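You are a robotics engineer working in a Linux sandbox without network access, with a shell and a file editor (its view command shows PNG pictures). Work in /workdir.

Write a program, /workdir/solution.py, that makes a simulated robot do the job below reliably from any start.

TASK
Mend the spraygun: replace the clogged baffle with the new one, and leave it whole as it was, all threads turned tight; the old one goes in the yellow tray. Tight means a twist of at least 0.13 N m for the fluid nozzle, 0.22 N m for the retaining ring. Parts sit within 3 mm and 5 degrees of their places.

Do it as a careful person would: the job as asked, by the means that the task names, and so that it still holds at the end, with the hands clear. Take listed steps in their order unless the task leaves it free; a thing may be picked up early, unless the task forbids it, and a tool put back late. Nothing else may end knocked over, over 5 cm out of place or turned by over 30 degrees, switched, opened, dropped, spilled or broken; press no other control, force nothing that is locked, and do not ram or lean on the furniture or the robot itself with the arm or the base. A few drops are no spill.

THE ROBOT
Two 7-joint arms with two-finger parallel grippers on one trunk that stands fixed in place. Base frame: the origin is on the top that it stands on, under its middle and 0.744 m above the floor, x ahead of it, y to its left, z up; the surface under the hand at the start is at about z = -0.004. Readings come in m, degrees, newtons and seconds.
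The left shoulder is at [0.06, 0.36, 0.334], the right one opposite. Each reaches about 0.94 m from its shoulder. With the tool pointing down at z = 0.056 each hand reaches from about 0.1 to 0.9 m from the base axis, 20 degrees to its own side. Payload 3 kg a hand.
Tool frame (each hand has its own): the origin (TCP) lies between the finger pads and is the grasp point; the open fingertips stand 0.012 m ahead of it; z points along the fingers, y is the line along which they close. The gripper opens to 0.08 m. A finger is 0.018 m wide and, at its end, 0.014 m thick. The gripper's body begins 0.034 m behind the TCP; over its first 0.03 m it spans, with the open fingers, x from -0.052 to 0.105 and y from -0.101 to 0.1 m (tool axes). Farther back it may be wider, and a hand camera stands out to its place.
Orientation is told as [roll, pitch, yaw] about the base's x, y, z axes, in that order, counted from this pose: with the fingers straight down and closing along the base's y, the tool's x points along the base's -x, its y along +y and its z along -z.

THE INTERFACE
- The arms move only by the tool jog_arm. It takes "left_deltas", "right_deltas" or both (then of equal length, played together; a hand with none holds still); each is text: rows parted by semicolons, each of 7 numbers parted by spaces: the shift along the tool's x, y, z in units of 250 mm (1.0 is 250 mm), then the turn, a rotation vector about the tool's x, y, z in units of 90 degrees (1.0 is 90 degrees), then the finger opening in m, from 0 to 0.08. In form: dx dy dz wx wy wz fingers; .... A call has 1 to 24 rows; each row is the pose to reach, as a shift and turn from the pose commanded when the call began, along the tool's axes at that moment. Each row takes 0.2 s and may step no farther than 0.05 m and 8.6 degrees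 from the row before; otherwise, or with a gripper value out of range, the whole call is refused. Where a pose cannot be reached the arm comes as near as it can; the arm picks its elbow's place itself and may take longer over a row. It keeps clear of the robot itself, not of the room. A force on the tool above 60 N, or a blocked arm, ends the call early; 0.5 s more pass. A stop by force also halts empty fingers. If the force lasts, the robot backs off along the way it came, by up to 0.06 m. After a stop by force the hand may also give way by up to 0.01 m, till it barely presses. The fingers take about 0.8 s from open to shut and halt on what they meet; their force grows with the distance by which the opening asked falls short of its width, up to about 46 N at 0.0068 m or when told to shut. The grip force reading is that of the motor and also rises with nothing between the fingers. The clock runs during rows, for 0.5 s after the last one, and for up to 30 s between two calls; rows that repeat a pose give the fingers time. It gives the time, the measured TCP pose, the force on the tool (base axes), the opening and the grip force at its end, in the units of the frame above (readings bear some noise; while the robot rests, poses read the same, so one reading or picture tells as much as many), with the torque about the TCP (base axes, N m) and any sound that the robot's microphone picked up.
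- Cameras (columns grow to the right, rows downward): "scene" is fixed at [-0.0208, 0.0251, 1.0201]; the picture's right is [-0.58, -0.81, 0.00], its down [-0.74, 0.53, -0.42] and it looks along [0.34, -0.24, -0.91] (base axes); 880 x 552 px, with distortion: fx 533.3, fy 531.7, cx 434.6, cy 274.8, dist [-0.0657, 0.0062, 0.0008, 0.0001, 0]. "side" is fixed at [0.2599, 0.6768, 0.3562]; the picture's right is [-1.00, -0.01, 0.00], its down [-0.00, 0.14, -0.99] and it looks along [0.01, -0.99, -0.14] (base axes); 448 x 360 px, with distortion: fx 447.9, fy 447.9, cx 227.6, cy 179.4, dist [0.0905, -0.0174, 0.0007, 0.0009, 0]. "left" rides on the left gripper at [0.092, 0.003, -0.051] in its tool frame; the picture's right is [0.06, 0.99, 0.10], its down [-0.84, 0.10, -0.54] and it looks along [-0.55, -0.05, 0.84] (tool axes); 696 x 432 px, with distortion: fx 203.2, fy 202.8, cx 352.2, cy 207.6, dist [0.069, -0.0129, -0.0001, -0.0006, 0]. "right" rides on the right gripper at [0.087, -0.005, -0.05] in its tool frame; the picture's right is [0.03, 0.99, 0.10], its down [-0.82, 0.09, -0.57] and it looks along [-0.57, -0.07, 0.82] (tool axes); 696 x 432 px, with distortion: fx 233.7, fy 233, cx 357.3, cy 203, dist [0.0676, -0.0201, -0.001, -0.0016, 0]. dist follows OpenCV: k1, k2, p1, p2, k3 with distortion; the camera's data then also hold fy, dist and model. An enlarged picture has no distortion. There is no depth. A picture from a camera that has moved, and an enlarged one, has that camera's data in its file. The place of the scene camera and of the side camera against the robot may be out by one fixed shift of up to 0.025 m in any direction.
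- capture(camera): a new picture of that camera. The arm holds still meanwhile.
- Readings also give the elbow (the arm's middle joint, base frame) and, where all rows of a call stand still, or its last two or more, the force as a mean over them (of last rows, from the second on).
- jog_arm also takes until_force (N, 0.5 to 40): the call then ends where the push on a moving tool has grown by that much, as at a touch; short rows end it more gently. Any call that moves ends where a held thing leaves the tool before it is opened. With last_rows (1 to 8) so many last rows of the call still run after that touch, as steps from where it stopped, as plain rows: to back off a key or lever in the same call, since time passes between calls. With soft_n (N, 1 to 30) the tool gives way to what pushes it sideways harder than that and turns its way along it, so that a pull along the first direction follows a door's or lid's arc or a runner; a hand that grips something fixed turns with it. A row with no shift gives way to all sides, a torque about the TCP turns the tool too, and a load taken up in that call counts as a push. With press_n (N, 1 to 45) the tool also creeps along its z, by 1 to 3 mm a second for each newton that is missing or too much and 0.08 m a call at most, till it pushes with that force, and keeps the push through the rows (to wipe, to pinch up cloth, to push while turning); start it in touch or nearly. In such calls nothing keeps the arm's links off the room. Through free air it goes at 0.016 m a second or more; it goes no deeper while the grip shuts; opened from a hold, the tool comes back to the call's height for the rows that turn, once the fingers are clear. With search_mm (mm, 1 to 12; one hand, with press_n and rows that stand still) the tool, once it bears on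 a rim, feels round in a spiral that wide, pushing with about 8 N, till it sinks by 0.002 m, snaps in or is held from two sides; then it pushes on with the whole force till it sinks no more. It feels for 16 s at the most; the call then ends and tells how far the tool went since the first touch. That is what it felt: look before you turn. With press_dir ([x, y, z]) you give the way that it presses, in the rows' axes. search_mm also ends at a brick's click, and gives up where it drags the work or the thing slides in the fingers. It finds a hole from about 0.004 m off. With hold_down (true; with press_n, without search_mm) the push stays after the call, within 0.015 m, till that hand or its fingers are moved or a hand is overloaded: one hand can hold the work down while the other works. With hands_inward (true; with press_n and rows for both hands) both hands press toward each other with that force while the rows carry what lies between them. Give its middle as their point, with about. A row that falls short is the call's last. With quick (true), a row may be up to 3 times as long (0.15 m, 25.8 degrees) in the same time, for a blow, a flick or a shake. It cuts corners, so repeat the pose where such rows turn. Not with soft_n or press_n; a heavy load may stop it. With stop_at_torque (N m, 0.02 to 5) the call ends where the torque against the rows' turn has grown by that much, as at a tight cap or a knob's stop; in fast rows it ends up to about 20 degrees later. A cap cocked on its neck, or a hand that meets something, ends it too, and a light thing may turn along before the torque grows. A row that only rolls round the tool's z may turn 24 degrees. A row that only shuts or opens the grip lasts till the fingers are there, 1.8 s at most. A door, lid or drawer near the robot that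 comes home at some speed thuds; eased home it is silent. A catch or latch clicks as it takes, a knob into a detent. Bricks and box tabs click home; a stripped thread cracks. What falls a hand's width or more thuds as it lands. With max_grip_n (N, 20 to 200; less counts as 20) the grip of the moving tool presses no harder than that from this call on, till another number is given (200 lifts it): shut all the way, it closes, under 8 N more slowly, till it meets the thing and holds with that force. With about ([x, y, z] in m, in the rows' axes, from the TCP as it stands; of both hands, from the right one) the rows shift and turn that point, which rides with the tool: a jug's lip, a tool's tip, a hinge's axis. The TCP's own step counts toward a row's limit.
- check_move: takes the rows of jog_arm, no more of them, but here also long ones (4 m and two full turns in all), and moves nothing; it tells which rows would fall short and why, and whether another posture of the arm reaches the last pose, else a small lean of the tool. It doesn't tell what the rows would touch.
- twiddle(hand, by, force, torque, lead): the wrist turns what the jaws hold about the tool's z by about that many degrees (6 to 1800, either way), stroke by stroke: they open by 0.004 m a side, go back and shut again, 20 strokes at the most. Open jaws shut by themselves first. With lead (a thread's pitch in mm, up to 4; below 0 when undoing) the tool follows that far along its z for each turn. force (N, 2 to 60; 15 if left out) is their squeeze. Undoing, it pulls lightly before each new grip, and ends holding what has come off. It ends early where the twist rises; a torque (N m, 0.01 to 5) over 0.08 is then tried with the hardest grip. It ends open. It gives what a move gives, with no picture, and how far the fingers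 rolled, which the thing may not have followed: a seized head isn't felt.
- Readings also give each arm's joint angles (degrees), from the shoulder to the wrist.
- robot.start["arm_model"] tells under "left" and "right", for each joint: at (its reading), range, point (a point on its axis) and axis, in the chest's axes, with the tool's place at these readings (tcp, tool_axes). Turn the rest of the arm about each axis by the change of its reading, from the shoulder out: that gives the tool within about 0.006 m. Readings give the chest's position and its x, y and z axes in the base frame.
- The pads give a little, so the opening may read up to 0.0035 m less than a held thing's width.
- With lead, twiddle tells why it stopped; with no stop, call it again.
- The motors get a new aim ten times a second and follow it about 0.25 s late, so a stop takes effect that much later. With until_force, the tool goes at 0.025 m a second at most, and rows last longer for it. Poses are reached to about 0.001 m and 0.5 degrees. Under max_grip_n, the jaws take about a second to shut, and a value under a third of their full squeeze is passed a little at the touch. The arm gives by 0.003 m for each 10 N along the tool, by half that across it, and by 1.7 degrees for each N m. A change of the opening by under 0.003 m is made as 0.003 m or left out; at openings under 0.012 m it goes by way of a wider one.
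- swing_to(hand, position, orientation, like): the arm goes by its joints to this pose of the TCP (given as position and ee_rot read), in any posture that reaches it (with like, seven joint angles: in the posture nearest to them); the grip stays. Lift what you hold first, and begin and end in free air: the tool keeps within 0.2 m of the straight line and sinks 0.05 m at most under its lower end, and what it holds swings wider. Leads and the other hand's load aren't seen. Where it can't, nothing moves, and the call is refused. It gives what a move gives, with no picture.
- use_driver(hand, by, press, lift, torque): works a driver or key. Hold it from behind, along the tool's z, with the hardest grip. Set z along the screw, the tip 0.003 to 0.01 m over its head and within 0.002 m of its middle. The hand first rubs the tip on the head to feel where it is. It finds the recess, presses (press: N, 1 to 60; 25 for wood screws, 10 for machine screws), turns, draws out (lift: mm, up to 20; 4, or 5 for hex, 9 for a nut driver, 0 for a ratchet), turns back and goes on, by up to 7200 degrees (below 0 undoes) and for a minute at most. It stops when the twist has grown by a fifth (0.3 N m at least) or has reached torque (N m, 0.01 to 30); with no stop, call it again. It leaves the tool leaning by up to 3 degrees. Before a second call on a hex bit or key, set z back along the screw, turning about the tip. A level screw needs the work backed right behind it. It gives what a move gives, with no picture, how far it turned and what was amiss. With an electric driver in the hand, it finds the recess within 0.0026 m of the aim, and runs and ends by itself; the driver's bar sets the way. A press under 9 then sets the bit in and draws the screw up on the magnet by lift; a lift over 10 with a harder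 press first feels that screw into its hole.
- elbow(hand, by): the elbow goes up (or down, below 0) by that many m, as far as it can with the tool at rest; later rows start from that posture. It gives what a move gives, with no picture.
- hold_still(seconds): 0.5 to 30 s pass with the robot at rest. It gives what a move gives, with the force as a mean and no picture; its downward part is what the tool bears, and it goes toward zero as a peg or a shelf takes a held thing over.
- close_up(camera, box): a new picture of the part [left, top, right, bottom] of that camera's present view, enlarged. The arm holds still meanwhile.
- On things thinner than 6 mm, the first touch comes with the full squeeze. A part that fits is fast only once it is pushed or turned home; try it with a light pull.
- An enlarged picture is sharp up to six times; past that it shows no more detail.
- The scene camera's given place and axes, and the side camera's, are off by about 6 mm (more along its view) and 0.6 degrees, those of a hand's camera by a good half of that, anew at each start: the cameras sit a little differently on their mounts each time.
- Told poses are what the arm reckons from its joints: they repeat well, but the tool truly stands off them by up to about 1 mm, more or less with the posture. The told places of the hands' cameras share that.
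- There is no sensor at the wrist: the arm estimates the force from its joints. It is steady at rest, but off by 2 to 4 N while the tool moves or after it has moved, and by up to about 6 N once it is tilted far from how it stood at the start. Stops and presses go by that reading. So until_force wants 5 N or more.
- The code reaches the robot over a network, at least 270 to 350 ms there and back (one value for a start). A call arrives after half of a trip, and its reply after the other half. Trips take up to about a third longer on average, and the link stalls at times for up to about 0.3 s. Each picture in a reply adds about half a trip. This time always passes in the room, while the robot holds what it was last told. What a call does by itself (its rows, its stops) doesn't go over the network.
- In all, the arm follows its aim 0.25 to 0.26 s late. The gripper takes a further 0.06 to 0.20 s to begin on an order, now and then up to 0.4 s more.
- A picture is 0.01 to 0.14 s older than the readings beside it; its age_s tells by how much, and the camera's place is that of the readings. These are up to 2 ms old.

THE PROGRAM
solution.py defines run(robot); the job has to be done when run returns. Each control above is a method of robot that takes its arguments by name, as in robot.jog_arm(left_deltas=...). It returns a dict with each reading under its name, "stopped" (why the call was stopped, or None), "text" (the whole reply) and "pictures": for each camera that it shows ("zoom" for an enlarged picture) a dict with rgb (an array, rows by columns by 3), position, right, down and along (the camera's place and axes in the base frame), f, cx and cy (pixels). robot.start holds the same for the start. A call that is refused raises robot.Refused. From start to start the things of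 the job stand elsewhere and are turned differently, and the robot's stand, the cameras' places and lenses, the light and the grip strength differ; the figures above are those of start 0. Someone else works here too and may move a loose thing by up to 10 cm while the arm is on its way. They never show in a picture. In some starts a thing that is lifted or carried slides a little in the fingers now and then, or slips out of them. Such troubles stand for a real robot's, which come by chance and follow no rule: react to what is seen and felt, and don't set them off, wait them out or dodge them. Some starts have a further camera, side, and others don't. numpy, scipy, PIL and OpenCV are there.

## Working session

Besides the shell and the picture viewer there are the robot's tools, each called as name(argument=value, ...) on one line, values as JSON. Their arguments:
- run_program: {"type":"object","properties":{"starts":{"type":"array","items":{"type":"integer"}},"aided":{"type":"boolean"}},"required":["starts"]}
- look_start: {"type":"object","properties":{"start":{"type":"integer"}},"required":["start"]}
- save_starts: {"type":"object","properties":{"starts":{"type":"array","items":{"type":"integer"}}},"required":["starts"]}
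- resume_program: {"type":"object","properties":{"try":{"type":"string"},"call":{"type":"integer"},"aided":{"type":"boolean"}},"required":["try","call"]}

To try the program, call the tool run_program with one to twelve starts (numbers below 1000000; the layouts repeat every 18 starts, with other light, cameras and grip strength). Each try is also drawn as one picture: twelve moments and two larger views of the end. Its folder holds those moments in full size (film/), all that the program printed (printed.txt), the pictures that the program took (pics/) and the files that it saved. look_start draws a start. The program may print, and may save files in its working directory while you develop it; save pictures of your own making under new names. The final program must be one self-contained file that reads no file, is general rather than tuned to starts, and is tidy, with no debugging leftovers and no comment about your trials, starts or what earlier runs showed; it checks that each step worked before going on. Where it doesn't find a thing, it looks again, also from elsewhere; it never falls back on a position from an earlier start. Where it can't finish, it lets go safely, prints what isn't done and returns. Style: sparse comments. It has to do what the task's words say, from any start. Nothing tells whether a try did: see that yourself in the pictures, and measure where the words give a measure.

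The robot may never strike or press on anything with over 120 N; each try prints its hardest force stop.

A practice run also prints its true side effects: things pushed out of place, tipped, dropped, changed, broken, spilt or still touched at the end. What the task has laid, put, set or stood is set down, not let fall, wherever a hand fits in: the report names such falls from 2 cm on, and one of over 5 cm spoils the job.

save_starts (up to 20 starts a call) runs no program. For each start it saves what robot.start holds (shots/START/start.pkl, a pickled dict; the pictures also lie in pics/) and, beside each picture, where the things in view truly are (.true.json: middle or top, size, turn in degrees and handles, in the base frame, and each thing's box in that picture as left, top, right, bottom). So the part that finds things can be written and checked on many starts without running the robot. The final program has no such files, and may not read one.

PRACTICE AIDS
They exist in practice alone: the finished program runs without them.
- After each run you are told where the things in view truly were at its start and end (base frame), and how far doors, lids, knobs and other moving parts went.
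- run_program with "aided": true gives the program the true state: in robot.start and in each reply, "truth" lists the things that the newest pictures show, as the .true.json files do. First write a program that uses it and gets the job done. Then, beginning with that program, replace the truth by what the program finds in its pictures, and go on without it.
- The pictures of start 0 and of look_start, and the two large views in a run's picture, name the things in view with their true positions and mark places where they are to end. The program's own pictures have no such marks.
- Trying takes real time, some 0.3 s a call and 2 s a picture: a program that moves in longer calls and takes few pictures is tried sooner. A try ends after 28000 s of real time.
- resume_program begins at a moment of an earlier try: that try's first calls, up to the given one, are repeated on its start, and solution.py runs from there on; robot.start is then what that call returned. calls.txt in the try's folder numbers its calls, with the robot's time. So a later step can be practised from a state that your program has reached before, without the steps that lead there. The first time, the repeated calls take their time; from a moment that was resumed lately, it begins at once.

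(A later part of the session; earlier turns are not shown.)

```bash
cd /workdir && cat dev/src/g_job.py
```

```text
# ---------------------------------------------------------------- looking

FAINT, SEEN, CLEAR, SURE = 0.27, 0.34, 0.42, 0.52


class Eyes:
    def __init__(self, robot, bench, hands):
        self.bench, self.hands = bench, hands
        self.cameras = [Camera(robot, "scene")] + [arm.camera for arm in hands.arms]
        self.spots = self.first_views = None

    def survey(self, lookout=None):
        """A picture from each camera, with the empty hands at a lookout if one is given."""
        for arm in sorted(self.hands.arms, key=lambda arm: arm is not self.hands.working):
            if lookout and not arm.load:
                self.hands.send(arm, lookout)
                arm.open()
        return [self.capture(camera) for camera in self.cameras]

    def capture(self, camera):
        return camera.capture().without([solid for arm in self.hands.arms for solid in arm.solids()])

    def take_stock(self):
        """Finds the gun and the things round it, and trues the cameras up on the gun's head."""
        bench, hands = self.bench, self.hands
        hands.rise()
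        table = plan_grid((0.27, 0), 0.18, 0.3, bench.table)
        for camera, view in zip(self.cameras, self.survey(LOOKOUTS[0])):
            colours = view.without(MAST + PEDESTALS).sample(table).reshape(-1, 3)
            camera.grey = np.median(colours[colours.min(1) > 0], axis=0)
        pads = [arm.camera.sight_pads() for arm in hands.arms]
        views = self.find_head()
        bench.find_gun(bench.head.body, views)
        bench.find_easel(views)
        heads = {arm: self.measure_head(arm, sightings) for arm, sightings in zip(hands.arms, pads)}
        heads = {arm: head for arm, head in heads.items() if head}
        if not heads:
            raise Trouble("no hand got a close look at the gun's head")
        first, last = list(heads.values())[0], list(heads.values())[-1]
        bench.scale = (first.scale + last.scale) / 2
        bench.head.body = Body(first.shape, (first.origin + last.origin) / 2,
                               turn(UP * (first.yaw + wrap(last.yaw - first.yaw, 180) / 2)), bench.scale)
        bench.table = bench.head.body.origin[2] - NECK_HEIGHT * bench.scale
        for arm, head in heads.items():
            arm.gun = Body(NECK_SHAPE, head.origin, scale=bench.scale)
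        for part in (bench.old, bench.nozzle, bench.cap, bench.ring):
            part.body = bench.seat(part, bench.head.body)
        self.survey(LOOKOUTS[0])
        self.align_scene()
        views = self.survey()
        bench.find_gun(bench.head.body, views)
        bench.find_easel(views)
        bench.find_tins(views[1:])
        bench.find_tray(views)
        hands.choose_postures()
        self.spots, self.first_views = bench.free_spots(views), views
        places = bench.likely_places(bench.block, views)
        blocks = self.sightings(bench.block, [place for place in places if level_gap(place[1], bench.gun.origin) < 0.35][:4])
        bench.block.body = blocks[0] if blocks else None

    def align_scene(self):
        head, scene = self.bench.head, self.cameras[0]
        view = scene.close_up(head.body.middle, 0.085)
        seen = view and spot(view, [head.body], head.colour, 0.055, view.axes[:, 2], 0, (0, 0, 0))
        if seen and seen.support > SEEN:
            scene.correction[:3] += scene.told().axes.T @ (head.body.origin - seen.body.origin)

    def sight_head(self, camera, point, within):
        """The head stands the higher over the table, the bigger the gun is."""
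        bench, view = self.bench, camera.close_up(point, 0.04 + within)
        if view is None:
            return None
        ray, guesses = unit(point - view.origin), []
        for scale in (1.05, 0.9, 0.95, 1.0, 1.1, 1.15):
            body = Body(bench.head.shape, UP * (bench.table + NECK_HEIGHT * scale), scale=scale)
            middle = point + ray * (body.middle[2] - point[2]) / ray[2]
            guesses += bench.head.spun(body.moved(middle - body.middle))
        seen = spot(view, guesses, bench.head.colour, within, UP, 0.004, (0, 0, 0))
        return seen if seen.support > SEEN else None

    def find_head(self):
        for lookout in LOOKOUTS:
            places = self.bench.head_places(self.survey(lookout))[:6]
            for _, point, i in sorted(places, key=lambda place: 0.2 * (place[2] == 0) - place[0]):
                seen = self.sight_head(self.cameras[i], point, 0.025)
                if seen:
                    self.bench.head.body, self.bench.scale = seen.body, seen.body.scale
                    self.align_scene()
                    return self.survey()
        raise Trouble("the spray gun was not found")

    def measure_head(self, arm, pads):
        """Views the head from three sides, and solves for its place and size and the camera's error."""
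        hands, camera, head = self.hands, arm.camera, self.bench.head.body
        sightings = []
        for height, sides in ((0.13, (-50, 0, 50)), (0.07, (-100, -70, -40)), (0.07, (0, 20, -20)), (0.07, (100, 70, 40))):
            poses = [make_pose(head.middle + UP * height, arm.chain.easy_yaw(head.middle) + side) for side in sides]
            if not any(hands.ranked(arm, [[pose]], arm.width, (), head.middle) and hands.travel(arm, [pose])
                       for pose in poses):
                return None
            seen = self.sight_head(camera, head.middle, 0.2 * height)
            if seen:
                head = seen.body
                sightings.append((seen.edges, seen.edges.view, camera.told().axes))
        if len(sightings) < 3:
            return None

        def scene(x):
            body = head.moved(x[6:9], UP * x[9], x[10])
            return [(edges, camera.nudged(view, axes, x), *(pad or [body])) for edges, view, axes, *pad in sightings + pads]

        x = refine(scene, [0.002] * 3 + [0.4] * 3 + [0.005] * 3 + [5, 0.04], blurs=(8, 6, 4, 3, 2, 2, 1.4, 1, 1, 0.8))
        head = scene(x)[0][2]
        if min(edges.support(head) for edges, _, _ in sightings) < SEEN:
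            return None
        camera.correction += x[:6]
        return head

    def screens(self, part):
        bench = self.bench
        return ([bench.gun] + [other.body for other in bench.parts if other.body and other is not part]
                + bench.block_solids() * (part is not bench.block))

    def sight_loose(self, camera, part, point, within):
        view, screens = camera.close_up(point, part.shape.radius * MM + 0.014 + within), self.screens(part)
        if view is None:
            return Sighting(0.0, None, None)
        flat = spot(view, self.bench.lies(part, point), part.colour, within, UP, 0.3 * MM, (1, 1, 8), screens)
        if flat.body.lean > 45:
            rolled = [flat.body.moved(side * unit(np.cross(flat.body.axes[:, 2], UP))) for side in (-0.0045, 0.0045)]
            flat = surest([flat] + [polish(view, body, part.colour, UP, 0.3 * MM, (1, 1, 8), screens) for body in rolled])
        propped = polish(view, flat.body, part.colour, UP, 0.003, (8, 8, 8), screens)
        return propped if propped.support > max(flat.support, SEEN) + 0.08 else flat

    def sight_on_gun(self, arm, part):
        seat = self.bench.seat(part, arm.gun)
        view = arm.camera.close_up(seat.middle + UP * 0.004, seat.reach + 0.012)
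        guesses = part.spun(seat) + [seat.moved(UP * 0.006, 20 * heading(side)) for side in range(0, 360, 45)]
        guesses += [seat.moved(UP * part.thread.length * MM)] if part.thread else []
        return spot(view, guesses, part.colour, 0.014, unit((view.origin - seat.origin) * [1, 1, 0]), 0.15 * MM,
                    (4, 4, 10), self.screens(part))

    def look_at(self, part, arm=None, within=0.014):
        """Looks from near whether a part is about where it was last seen, and just how it lies."""
        bench, hands = self.bench, self.hands
        arm = hands.peer_at(part.body.middle, bench.stacked(part), [arm] if arm else hands.arms)
        if arm is None:
            return False
        if bench.on_gun(part.body):
            seen = self.sight_on_gun(arm, part)
        else:
            seen = self.sight_loose(arm.camera, part, part.body.middle, within)
        if seen.support < FAINT or seen.support < SEEN and np.linalg.norm(seen.body.middle - part.body.middle) > 0.003:
            return False
        part.seen_as(seen.body)
        return True

    def sight_in_hand(self, arm, within):
        """Between the fingers, the load can only slide and pitch."""
        part, colour = arm.load, arm.load.colour._replace(brightness=(0, 9))
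        view = arm.camera.in_tool_frame(arm.camera.close_up(arm.carried(part.hold).middle, part.hold.reach + within))
        ray, fingers = unit(part.hold.middle - view.origin), finger_solids(arm.width)
        guesses = [part.hold.moved(ray * depth, Y_AXIS * pitch) for depth in (*np.arange(0, 0.6 * within, 0.004), -0.004)
                   for pitch in (0, -8, 8, -16, 16, -28, 28)]
        slid = spot(view, guesses, colour, within, ray, 0.002, (1, 8, 3), fingers).body
        slid = polish(view, squared_up(slid), colour, Y_AXIS, 0.5 * MM, (0.3, 4, 1), fingers)
        kept = surest([polish(view, hold, colour, X_AXIS, 0.1 * MM, (0.3, 1, 1), fingers)
                       for hold in (part.spun(part.hold) if part.thread else [part.hold])])
        return slid if slid.support > kept.support + 0.06 else kept

    def look_in_hand(self, arm):
        for within, least in ((0.01, SEEN), (0.028, CLEAR)):
            seen = self.sight_in_hand(arm, within)
            if seen.support > least:
                arm.load.hold = seen.body
                return

    def sightings(self, part, places):
        """The bodies that the cameras make out at likely places, the surest first."""
        found = []
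        for _, point, i in places:
            seen = self.sight_loose(self.cameras[i], part, point, 0.026)
            if seen.support > FAINT:
                found.append(seen)
                if seen.support > SURE:
                    break
        return [seen.body for seen in sorted(found, key=lambda seen: -seen.support)]

    def locate(self, part):
        """Looks for a part where it should be, or under where it fell, and then all over."""
        bench, last = self.bench, part.body
        guesses = [(last, 0.014)] * bool(last)
        if part.lost:
            guesses = [(bench.seat(part), 0.014)] * int(level_gap(last.middle, bench.gun.origin) < 0.03)
            last = last.moved(UP * (bench.floor(last.middle)[2] - last.bottom))
            guesses, part.lost = guesses + [(last, 0.04)], False
        for part.body, within in guesses:
            if self.look_at(part, within=within):
                return
        tried = bench.likely_places(part, self.first_views)[:20] if last else []
        for lookout in [None] * bool(last) + LOOKOUTS:
            views = self.survey(lookout)
            if lookout:
                bench.find_tray(views)
            places = sorted(bench.likely_places(part, views), key=lambda place: -place[0] * 0.6 ** sum(
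                level_gap(place[1], point) < 0.015 for _, point, _ in tried))[:8 if lookout else 3]
            likeliest = [bench.lies(part, point)[0] for _, point, _ in places[:1]]
            for part.body in self.sightings(part, places)[:2] + likeliest:
                if self.look_at(part, within=0.024):
                    return
            tried, part.body = tried + places * bool(lookout), last
        raise Trouble(f"the {part.name} was not found")

    def find_tray(self):
        if not any(self.bench.find_tray(self.survey(lookout)) for lookout in LOOKOUTS):
            raise Trouble("the yellow tray was not found")


# ---------------------------------------------------------------- places for a part

class Place:
    """Somewhere to put a part: it may be set down at these leans, and goes in by depth."""

    leans, depth, slack = (0, -12, 12, -24, 24, -34, 34), 0.0, 0.004

    def __init__(self, eyes, part, cost=0):
        self.eyes, self.bench, self.part, self.cost = eyes, eyes.bench, part, cost

    def neighbours(self):
        return []

    def yaws(self, hold, tilt):
        return YAWS

    def pose(self, hold, point, yaw, tilt):
        axes = tool_axes(make_pose(point, yaw, tilt))
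        lift = self.part.shape.radius * hold.scale * MM * np.hypot(*(axes @ hold.axes[:, 2])[:2])
        return make_pose(point + UP * lift - axes @ hold.on_axis(self.part.foot), yaw, tilt)

    def way(self, pose):
        return way_to(pose, 0.016, 0.05)

    def ways(self, arm, hold):
        tilts = [wrap(upright_tilt(hold) + lean) for lean in self.leans]
        tilts = [tilt for tilt in tilts if abs(tilt) < 88 and abs(tilt) <= abs(tilts[0]) + 0.1]
        return [(point, [self.way(self.pose(hold, point, yaw, tilt)) for tilt in tilts for yaw in self.yaws(hold, tilt)])
                for point in self.points(arm)]

    def expected(self, held):
        """How the part will stand once it is let go."""
        foot = held.on_axis(self.part.foot)
        foot[2] -= self.part.shape.radius * held.scale * MM * np.sin(np.radians(held.lean))
        axes = turn(unit(np.cross(held.axes[:, 2], UP)) * held.lean) @ held.axes
        return Body(held.shape, foot - UP * self.part.foot * held.scale * MM, axes, held.scale)


class OnTable(Place):
    room, choices = 0.13, 2

    def points(self, arm):
        bench, spots = self.bench, self.eyes.spots
        tall = bench.gun_solids() + bench.easel + MAST + PEDESTALS
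        cost = np.linalg.norm((spots - bench.gun.origin)[:, :2], axis=1)
        for solids, height, wanted in ((tall, 0.05, self.room), (bench.solids([self.part]) + FOOTPLATES, 0.005, 0.075)):
            cost += 8 * np.maximum(wanted - np.min([solid.distance(spots + UP * height) for solid in solids], axis=0), 0)
        cost += 5 * np.maximum(np.abs(np.linalg.norm((spots - arm.chain.points[0])[:, :2], axis=1) - 0.5) - 0.15, 0)
        cost += 5 * np.maximum(0.14 - spots[:, 0], 0) + [bench.in_tray(spot) for spot in spots]
        for _ in range(self.choices):
            best = spots[cost.argmin()]
            cost += np.linalg.norm(spots - best, axis=1) < 0.4 * self.room
            yield best

    def confirm(self, arm, point):
        view = self.eyes.capture(arm.camera)
        tones = view.tones(plan_grid(point, 0.022, 0.022, point[2]))
        if (tones[..., 1] > 0.3).mean() > 0.15 or tones[..., 2].std() > 0.2 * tones[..., 2].mean():
            self.eyes.spots = self.eyes.spots[np.linalg.norm(self.eyes.spots - point, axis=1) > 0.05]

    def holds(self, body):
        return not self.bench.on_gun(body)


class Elsewhere(OnTable):
    def __init__(self, eyes, part):
        super().__init__(eyes, part)
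        self.origin = part.body.origin

    def holds(self, body):
        return level_gap(body.origin, self.origin) > 0.03


class Lying(OnTable):
    room, choices = 0.2, 4

    def __init__(self, eyes, part, leans, cost=0):
        super().__init__(eyes, part, cost)
< truncated lines 297-521 >
...opening(part))
        self.descend(arm, way)
        return arm, way

    def descend(self, arm, way):
        arm.move(way[0], stride=0.01)
        if not (arm.ease_to(way[1], 0.005) and arm.ease_to(way[2], 0.004)):
            self.hands.failures.append((arm, way[2]))
            raise Trouble("the fingers met something on their way down")
        arm.settle(way[2])

    def recentre(self, arm, part, pose):
        """The hand wanders over the strokes of a twiddle, and its wrist can run out of room."""
        arm.open(self.opening(part))
        arm.move(at_height(pose, max(pose[2], arm.point[2])), stride=0.004)
        if arm.point[2] > pose[2] + MM:
            arm.ease_to(pose, 0.002)

    def comes_away(self, arm, part):
        arm.shut(part.grip)
        return not arm.feel(shifted(arm.pose, UP * 0.008), 0.001, 9)

    def unscrew(self, arm, part, pose):
        """A part can catch at the very end of its thread; a quarter turn forward frees it."""
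        thread = part.thread
        undone = (part.body.origin - self.bench.seat(part, arm.gun).origin)[2] / MM
        pose = shifted(pose, -UP * undone * MM)
        for _ in range(10):
            if undone > thread.length - 0.8 and self.comes_away(arm, part):
                return
            rolled, stopped = arm.twiddle(by=-1080, force=60, lead=-thread.pitch)
            undone += thread.pitch * rolled / 360
            if "come off" in stopped:
                return
            if arm.point[2] > pose[2] + (thread.length + 4) * MM:
                break
            if "too hard" in stopped and undone > 1:
                arm.twiddle(by=90, force=25, lead=thread.pitch)
            elif rolled < 500:
                self.recentre(arm, part, shifted(pose, UP * min(undone, thread.length) * MM))
        raise Trouble(f"the {part.name} did not come off its thread")

    def pick(self, part, places):
        threaded = part.thread and OnGun(self.eyes, part).holds(part.body)
        arm, way = self.close_in(part, places, (0,) if threaded else TILTS)
        hold = hold_at(part.body, arm.point, arm.axes)
        if threaded:
            self.unscrew(arm, part, way[2])
        elif abs(arm.shut(part.grip) - part.width * self.bench.scale * MM) > 0.004:
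            raise Trouble(f"the fingers did not close on the {part.name}")
        self.lift(arm, part, hold, way)

    def lift(self, arm, part, hold, way):
        arm.load, part.hold, part.body, part.fallen = part, hold, None, False
        start = arm.pose
        arm.move(shifted(start, way[1][:3] - way[2][:3]), shifted(start, way[0][:3] - way[2][:3]), stride=0.006)

    def lower(self, arm, place, pose):
        """Lowers the load till it bears on something; tells whether that is as deep as it should go."""
        entry = shifted(pose, UP * (place.depth + 0.004))
        if not arm.ease_to(entry, 0.005):
            return False
        arm.settle(entry)
        for _ in range(3):
            touched = arm.feel(shifted(pose, -UP * (place.slack + 0.004)), 0.0015 + place.depth / 40)
            if arm.point[2] < pose[2] + place.slack:
                return touched
            arm.move(at_height(pose, arm.point[2] + 0.002))
        if place.depth:
            arm.stand(8, press_n=9, search_mm=3, press_dir=(-UP @ arm.axes).round(3).tolist())
        return arm.point[2] < pose[2] + place.slack

    def put(self, arm, places):
        part = arm.load
        self.eyes.look_in_hand(arm)
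        _, way, place, point = self.carry(arm, places)
        place.confirm(arm, point)
        near = [other for other in place.points(arm) if level_gap(other, point) < 0.012]
        if not near:
            raise Trouble(f"the place for the {part.name} has changed")
        lean = way[0][4] - upright_tilt(part.hold)
        self.eyes.look_in_hand(arm)
        tilt = wrap(upright_tilt(part.hold) + lean)
        if abs(tilt - way[0][4]) > 8:
            raise Trouble(f"the {part.name} has turned in the fingers")
        yaw = way[0][3] + min((wrap(yaw - way[0][3]) for yaw in place.yaws(part.hold, tilt)), key=abs)
        self.set_down(arm, place, place.way(place.pose(part.hold, near[0], yaw, tilt)))

    def set_down(self, arm, place, way):
        part = arm.load
        arm.move(way[0], stride=0.01)
        if not (arm.ease_to(way[1], 0.005) and self.lower(arm, place, way[2])):
            self.hands.failures.append((arm, way[2]))
            arm.move(at_height(arm.pose, max(way[1][2], arm.point[2])), way[0], stride=0.006)
            raise Trouble(f"the {part.name} did not go into its place")
        part.body = place.expected(arm.carried(part.hold))
        place.cost *= 2.5
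        arm.open(arm.width + 0.013)
        arm.move(way[1], way[0], stride=0.012)

    def fetch(self, part):
        """Moves a part that no proper grip reaches into the open: by any grip, and lying as it does."""
        for _, arm, way, _ in self.grasps(part, TILTS, anyhow=True)[:8]:
            arm.open(self.opening(part, anyhow=True))
            if self.hands.travel(arm, way):
                self.descend(arm, way)
                arm.shut(part.grip)
                self.lift(arm, part, in_frame(part.body, arm.point, arm.axes), way)
                setting = self.carry(arm, [Lying(self.eyes, part, [way[0][4] - upright_tilt(part.hold)])])
                self.set_down(arm, setting.place, setting.way)
                return True
        return False

    def rakes(self, part, direction):
        """(cost, arm, way) for sweeping a part toward more room with one finger of the open jaws."""
        bench, middle, along = self.bench, part.body.middle, heading(direction)
        skin, path = part.body.world(part.shape.creases[0]), np.outer(np.arange(6) * 0.01, along)
        clear = gaps(skin + UP * 0.002 + path[1:, None], bench.solids([part]) + MAST + PEDESTALS + FOOTPLATES) > 0
        sweep = path[np.cumprod(clear).sum()]
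        gain = bench.crampedness(middle) - bench.crampedness(middle + sweep)
        if gain <= 0 or sweep @ along < 0.015:
            return []
        centre = bench.floor(middle) + along * (FULL_OPENING / 2 - ((middle - skin) @ along).max() - 0.004)
        ways = []
        for yaw, tilt, aside in grid([direction - 90, direction + 90], TILTS, [0, -0.007, 0.007]):
            axes = tool_axes(make_pose(centre, yaw, tilt))
            pad = centre + aside * heading(yaw) + UP * (PAD_HALF * np.abs(axes[2]).sum() + 0.003)
            way = way_to(make_pose(pad - PAD_MIDDLE * axes[:, 2], yaw, tilt), 0.016, 0.05)
            ways.append(way + [shifted(way[-1], sweep + 0.003 * along)])
        return [(cost - 300 * gain, arm, way) for arm in self.hands.arms
                for cost, way in self.hands.ranked(arm, ways, FULL_OPENING, [part], middle, 1)]

    def rake(self, part):
        rakes = [rake for direction in YAWS for rake in self.rakes(part, direction)]
        for _, arm, way in sorted(rakes, key=lambda rake: rake[0])[:8]:
            arm.open()
            if self.hands.travel(arm, way):
                self.descend(arm, way)
                arm.ease_to(way[3], 0.003)
                part.body = part.body.moved(arm.point - way[2][:3])
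                arm.move(*way[2::-1], stride=0.01)
                return

    def bring(self, part, *places):
        """Takes a part to one of the places, by way of others if need be, till it is seen there.

        One that has merely fallen there is set down properly.
        """
        hands, stopovers, tries = self.hands, self.stopovers(part), 0
        for attempts_left in range(self.ATTEMPTS, -1, -1):
            try:
                if not hands.working.load:
                    self.eyes.locate(part)
                    if any(place.holds(part.body) for place in places) and not (part.fallen and attempts_left > 4):
                        return
                    if not attempts_left:
                        break
                    tries = 0
                    self.pick(part, [*places, *stopovers])
                tries += 1
                self.put(hands.working, [*places, *stopovers] if tries % 3 else stopovers)
            except self.troubles as trouble:
                self.recover(trouble)
        raise Trouble(f"the {part.name} could not be brought to its place")

    def stopovers(self, part):
        """Places from which a part can be taken anew, with a better grip."""
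        bench, eyes = self.bench, self.eyes
        rests = [InRest(eyes, rest, 300) for rest in (bench.block, bench.old)]
        return ((rests if part is bench.nozzle else [OnTable(eyes, part, 200)])
                + [OnGun(eyes, part, 300), OnItsSide(eyes, part, 600)])

    def recover(self, trouble):
        print(f"{trouble}; trying again")
        try:
            self.hands.back_off()
        except self.troubles as further:
            print(further)

    def firm_up(self, arm, part, pose):
        """A last slow stroke with the hardest grip, till the twist is ample; a new grip could turn the part back."""
        strokes = ([yawed(pose, first), yawed(pose, last)] for first, last in ((30, -26), (56, 0), (0, -56), (14, -14)))
        for stroke in islice(filter(arm.can_follow, strokes), 1):
            self.recentre(arm, part, stroke[0])
            idle, twists = 5, []
            for step in arm.steps(stroke, 1.0, 2.01):
                if len(twists) == idle:
                    arm.shut(200)
                arm.move(step)
                twists.append(arm.read("moment")[2])
                if len(twists) > idle + 1 and np.mean(twists[-2:]) - np.mean(twists[:idle]) > part.thread.torque + 0.27:
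                    break

    def tighten(self, part, margin):
        """Screws a part down till it has taken its twist, with a margin, and is seen on its seat."""
        arm, way = self.close_in(part, [], (0,))
        thread, seat = part.thread, self.bench.seat(part, arm.gun)
        proud, stops = (part.body.origin - seat.origin)[2] / MM, 0
        home = shifted(way[2], -UP * proud * MM)
        for _ in range(14):
            by, force, lead = (360, 25, thread.pitch) if proud > 0 else (120 if stops else 240, 45, 0.2)
            rolled, stopped = arm.twiddle(by=by, force=force, lead=lead, torque=round(margin * thread.torque, 3))
            stops += "torque" in stopped
            proud = 0 if "torque" in stopped else proud - thread.pitch * rolled / 360
            if stops == 2 or proud < -3 * thread.pitch:
                break
            pose = shifted(home, UP * max(proud, 0) * MM)
            if stopped and "torque" not in stopped or np.linalg.norm(arm.point - pose[:3]) > 0.002:
                self.recentre(arm, part, pose)
        self.firm_up(arm, part, home)
        arm.open(self.opening(part))
        arm.move(at_height(arm.pose, way[0][2]), stride=0.012)
        part.body = seat
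        if not (self.eyes.look_at(part, arm) and part.body.origin[2] < seat.origin[2] + 1.0 * MM):
            raise Trouble(f"the {part.name} did not screw down to its seat")
        if not stops:
            raise Trouble(f"the {part.name} did not take its twist")

    def cap_is_square(self):
        cap = self.bench.cap
        if not self.eyes.look_at(cap):
            raise Trouble("the air cap is not seen under the ring")
        return abs(self.bench.cap_turn(cap.body)) < 3

    def square_cap(self):
        """The ring can drag the air cap round; its horns have to point as they did."""
        cap = self.bench.cap
        for _ in range(3):
            if self.cap_is_square():
                return
            arm, way = self.close_in(cap, [], (0,))
            arm.shut(cap.grip)
            arm.move(yawed(way[2], -self.bench.cap_turn(cap.body)))
            arm.open(self.opening(cap))
            arm.move(at_height(arm.pose, way[0][2]), stride=0.012)

    def fit(self, part):
        for margin in (1.6, 1.6, 1.3, 1.1):
            self.bring(part, OnGun(self.eyes, part))
            try:
                if part is self.bench.ring:
                    self.square_cap()
                if part.thread:
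                    self.tighten(part, margin)
                if part is not self.bench.ring or self.cap_is_square():
                    return
            except self.troubles as trouble:
                self.recover(trouble)
        raise Trouble(f"the {part.name} does not sit as it should")

    def take_nozzle_out(self):
        """The nozzle waits in its rest or, where no hand gets at that, in the new baffle."""
        bench, eyes = self.bench, self.eyes
        rests = [InRest(eyes, bench.block), InRest(eyes, bench.new, 150)]
        for _ in range(3):
            if self.plan(bench.nozzle, rests, (0,)):
                break
            self.bring(bench.new, Elsewhere(eyes, bench.new))
        self.bring(bench.nozzle, *rests)

    def fit_baffle(self):
        bench = self.bench
        if bench.new in bench.stacked(bench.nozzle):
            self.bring(bench.nozzle, InRest(self.eyes, bench.old))
        self.fit(bench.new)

    def steps(self):
        bench, eyes = self.bench, self.eyes
        return [("find the gun", eyes.take_stock),
                ("find the new baffle", lambda: eyes.locate(bench.new)),
                ("take the retaining ring off", lambda: self.bring(bench.ring, OnTable(eyes, bench.ring))),
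                ("take the air cap off", lambda: self.bring(bench.cap, OnTable(eyes, bench.cap))),
                ("take the fluid nozzle out", self.take_nozzle_out),
                ("put the clogged baffle in the tray", lambda: self.bring(bench.old, InTray(eyes, bench.old))),
                ("fit the new baffle", self.fit_baffle),
                ("fit and tighten the fluid nozzle", lambda: self.fit(bench.nozzle)),
                ("fit the air cap", lambda: self.fit(bench.cap)),
                ("fit and tighten the retaining ring", lambda: self.fit(bench.ring)),
                ("see that the clogged baffle is in the tray", lambda: self.bring(bench.old, InTray(eyes, bench.old)))]

    def leave(self):
        """Sets down what is still held, at worst straight under the hand, and takes the hands clear."""
        for attempt in range(5):
            try:
                arm = self.hands.working
                if arm.load and attempt < 2:
                    self.put(arm, self.stopovers(arm.load))
                elif arm.load:
                    start = arm.pose
                    arm.feel(at_height(start, self.bench.table), 0.005)
                    arm.open(arm.width + 0.013)
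                    arm.move(start, stride=0.012)
                return self.hands.send(arm, ASIDE)
            except self.troubles as trouble:
                self.recover(trouble)


def run(robot):
    job = Job(robot)
    steps = job.steps()
    try:
        while steps:
            steps[0][1]()
            print(f"done: {steps.pop(0)[0]}")
    except job.troubles as trouble:
        print(f"stopped: {trouble}")
        print("not done: " + "; ".join(name for name, _ in steps))
    job.leave()
```

```bash
cd /workdir && sed -n 290,525p dev/src/g_job.py
```

```text
class Lying(OnTable):
    room, choices = 0.2, 4

    def __init__(self, eyes, part, leans, cost=0):
        super().__init__(eyes, part, cost)
        self.leans = leans

    def pose(self, hold, point, yaw, tilt):
        held = in_frame(hold, 0, tool_axes(make_pose(point, yaw, tilt)).T)
        return make_pose(point - [*held.middle[:2], held.bottom], yaw, tilt)

    def expected(self, held):
        return held


class OnItsSide(Lying):
    """The part lies with its top toward a side from which a leaning hand can take it, to stand it up."""

    def __init__(self, eyes, part, cost):
        super().__init__(eyes, part, (90, -90, 75, -75, 105, -105, 50, -50, 40, -40), cost)
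        self.open_sides = lru_cache(self.open_sides)

    def open_sides(self, *point):
        hands = self.eyes.hands
        ways = [self.way(make_pose(point + UP * 0.014, *angles)) for angles in grid(YAWS, [min(TILTS), max(TILTS)])]
        return np.array([bearing(-tool_axes(way[0])[:, 2]) for arm in hands.arms
                         for _, way in hands.ranked(arm, ways, FULL_OPENING / 2, [self.part], point, len(ways))])

    def ways(self, arm, hold):
        self.leans = sorted(self.leans, key=lambda lean: (abs(lean) != 90, abs(wrap(upright_tilt(hold) + lean))))
        for point, ways in super().ways(arm, hold):
            tops = [bearing(tool_axes(way[0]) @ hold.axes[:, 2]) for way in ways]
            yield point, [way for way, top in zip(ways, tops) if np.any(np.abs(wrap(self.open_sides(*point) - top)) < 8)]


class InTray(Place):
    def points(self, arm):
        if self.bench.tray is None:
            self.eyes.find_tray()
        tray = self.bench.tray
        return [self.bench.floor(tray.centre + tray.axes[:, 0] * shift) for shift in (0, -0.025, 0.025)]

    def confirm(self, arm, point):
        bench, tray = self.bench, self.bench.tray
        seen = bench.find_tray([self.eyes.capture(arm.camera)], point)
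        if not seen or level_gap(bench.tray.centre, tray.centre) > 0.02:
            self.eyes.find_tray()
        else:
            bench.tray = tray

    def holds(self, body):
        return self.bench.in_tray(body.middle, 0.008) and body.bottom < self.bench.table + 0.012


class InRest(Place):
    """The nozzle stands with its stem in the hole of another thing."""

    leans, depth, slack = (0, -8, 8, -16, 16), 0.01, 0.003

    def __init__(self, eyes, rest, cost=0):
        super().__init__(eyes, eyes.bench.nozzle, cost)
        self.rest = rest

    def neighbours(self):
        return [self.rest]

    def points(self, arm):
        body = self.rest.body
        return [body.on_axis(body.shape.high)] if body and body.lean < 10 and not self.bench.on_gun(body) else []

    def confirm(self, arm, point):
        if not self.eyes.look_at(self.rest, arm):
            self.rest.body = None

    def holds(self, body):
        bench = self.bench
        return not bench.on_gun(body) and (self.rest is bench.new or bench.new not in bench.stacked(self.part))


class OnGun(Place):
    leans, slack = (0,), 0.0018

    def __init__(self, eyes, part, cost=0):
        super().__init__(eyes, part, cost)
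        self.start = (part.thread.length if part.thread else 0) * self.bench.scale * MM
        top = max([NECK_SHAPE.high] + [other.seat + other.shape.high for other in self.neighbours() if other is not part])
        self.depth = (top - part.seat) * self.bench.scale * MM - self.start

    def neighbours(self):
        return self.bench.fitted()

    def points(self, arm):
        return [self.bench.seat(self.part, arm.gun).on_axis(self.part.foot) + UP * self.start] if arm.gun else []

    def yaws(self, hold, tilt):
        if self.part is not self.bench.cap:
            return YAWS
        yaw = self.bench.head.body.yaw - bearing(tool_axes(make_pose(UP, 0, tilt)) @ hold.axes[:, 0])
        return [yaw]

    def way(self, pose):
        return way_to(pose, max(self.depth + 0.02, 0.05), 0.015)

    def confirm(self, arm, point):
        pass

    def holds(self, body):
        off = body.origin - self.bench.seat(self.part, self.eyes.hands.working.gun).origin
        turned = abs(self.bench.cap_turn(body)) * (self.part is self.bench.cap)
        return np.hypot(*off[:2]) < 0.0025 and -0.002 < off[2] < self.start + 0.002 and body.lean < 6 and turned < 3


# ---------------------------------------------------------------- the job

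CAP_OVER_RING = 13.0
Grasp = namedtuple("Grasp", "cost arm way short")
Setting = namedtuple("Setting", "cost way place point")


class Job:
    ATTEMPTS = 9

    def __init__(self, robot):
        self.troubles = (Trouble, robot.Refused)
        self.bench = Bench()
        self.hands = Hands(robot, self.bench)
        self.eyes = Eyes(robot, self.bench, self.hands)

    def opening(self, part, anyhow=False):
        return 2 * part.body.reach + 0.006 if anyhow else part.width * self.bench.scale * MM + 0.013

    def grasp(self, part, yaw, tilt, short=0.0):
        """The way in to a grip on a part; a leaning hand may stop short of its middle."""
        body, axes = part.body, tool_axes(make_pose(UP, yaw, tilt))
        slant = np.arccos(np.clip(axes[:, 2] @ body.axes[:, 2], -1, 1))
        tip = CAP_OVER_RING if part is self.bench.cap and self.bench.ring in self.bench.fitted() else part.tip
        pad = body.on_axis(tip) + body.axes[:, 2] * PAD_HALF * (1 + 0.25 * abs(np.sin(2 * slant)))
        if body.lean > 50 and part is not self.bench.nozzle:
            pad = body.on_axis(min(6 if body.lean > 135 else 14, part.shape.high / 2))
        if self.bench.on_gun(body):
            return OnGun(self.eyes, part).way(make_pose(pad - PAD_MIDDLE * axes[:, 2], yaw, tilt))
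        lowest = PAD_HALF * np.abs(axes[2]).sum()
        pad[2] = max(pad[2], self.bench.floor(pad)[2] + lowest + 0.0022)
        pad -= short * unit(axes[:, 2].round(6) * [1, 1, 0])
        return way_to(make_pose(pad - PAD_MIDDLE * axes[:, 2], yaw, tilt), 0.016, 0.05)

    def grasps(self, part, tilts, anyhow=False):
        """The grips on a part, the cheapest first. Where room is short, the most hopeful ones are varied finely."""
        body, hands = part.body, self.hands
        aligned = 15 < body.lean < 165 and not anyhow
        yaws = [bearing(body.axes[:, 2]) + side for side in (0, 180)] if aligned else YAWS
        arms = [arm for arm in hands.arms if arm.gun or not self.bench.on_gun(body)]

        def rated(arm, angles, short=0.0, **options):
            ways = [self.grasp(part, yaw, tilt, short) for yaw, tilt in angles]
            ways = hands.ranked(arm, ways, self.opening(part, anyhow), self.bench.stacked(part), body.middle, **options)
            return [Grasp(cost + hands.switching(arm) + short / MM * 6, arm, way, short) for cost, way in ways]

        grasps = [grasp for arm in arms for grasp in rated(arm, grid(yaws, tilts))]
        if all(grasp.cost > EASY for grasp in grasps):
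            changes = grid([0] if aligned else [-5, 0, 5], [-7, -5, -2.5, 0, 3, 6] if len(tilts) > 1 else [0])
            for arm in arms:
                hopeful = rated(arm, grid(yaws, tilts), each=4, least=-0.018 if anyhow else -0.012)[:8]
                angles = [grasp.way[0][3:] + change for grasp in hopeful for change in changes]
                grasps += [grasp for short in (0, 0.004, 0.008)[:2 + anyhow] for grasp in rated(arm, angles, short)]
        return sorted(grasps, key=lambda grasp: grasp.cost)

    def setting(self, arm, hold, place):
        """The cheapest way to set a held part down at a place."""
        best = Setting(np.inf, None, place, None)
        skip = [place.part] + place.neighbours()
        for rank, (point, ways) in enumerate(place.ways(arm, hold)):
            for cost, way in self.hands.ranked(arm, ways, self.opening(place.part), skip, point, 1):
                tilt = way[0][4]
                cost += place.cost + 15 * rank + 4 * abs(wrap(tilt - upright_tilt(hold), 90)) + 12 * max(0, abs(tilt) - 50)
                if cost < best.cost:
                    best = Setting(cost, way, place, point)
        return best

    def plan(self, part, places, tilts):
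        """The cheapest grip from which a part can be set down at one of the places, with that way and the hold."""
        best, lowest, known = None, np.inf, {}
        for grasp in self.grasps(part, tilts):
            hold = hold_at(part.body, grasp.way[-1][:3], tool_axes(grasp.way[-1]))
            if not places:
                return grasp, None, hold
            for place in places:
                key = grasp.arm, place, round(upright_tilt(hold) / 4), round(place.yaws(hold, 0)[0])
                if grasp.cost + place.cost < lowest:
                    known[key] = known.get(key) or self.setting(grasp.arm, hold, place)
                    if grasp.cost + known[key].cost < lowest:
                        lowest, best = grasp.cost + known[key].cost, (grasp, known[key].way, hold)
        return best

    def reach_for(self, part, places, tilts):
        for _ in range(8):
            plan = self.plan(part, places, tilts)
            if plan is None:
                break
            grasp, onward, hold = plan
            grasp.arm.open(min(grasp.arm.opening, self.opening(part)))
            if self.hands.travel(grasp.arm, grasp.way, onward, part, hold):
                return grasp
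        if not self.bench.on_gun(part.body) and not self.fetch(part):
            self.rake(part)
        raise Trouble(f"no good grip was found on the {part.name}")

    def carry(self, arm, places):
        for _ in range(8):
            best = Setting(np.inf, None, None, None)
            for place in places:
                if place.cost < best.cost:
                    best = min(best, self.setting(arm, arm.load.hold, place), key=lambda setting: setting.cost)
            if best.way is None:
                break
            if self.hands.travel(arm, best.way):
                return best
        raise Trouble(f"no way was found to set the {arm.load.name} down")

    def close_in(self, part, places, tilts=TILTS):
        """Brings open fingers round a part, with a last look from just above it."""
        _, arm, way, short = self.reach_for(part, places, tilts)
        before = part.body
        if self.hands.sees(arm, arm.pose, before.middle, self.bench.solids(self.bench.stacked(part))):
            if not self.eyes.look_at(part, arm) or np.linalg.norm(part.body.middle - before.middle) > 0.008:
                raise Trouble(f"the {part.name} has been moved")
        if part.thread and OnGun(self.eyes, part).holds(part.body):
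            part.body = Body(part.shape, [*arm.gun.origin[:2], part.body.origin[2]], scale=self.bench.scale)
        way = self.grasp(part, *way[-1][3:], short)
        arm.open(self.opening(part))
        self.descend(arm, way)
        return arm, way

    def descend(self, arm, way):
```

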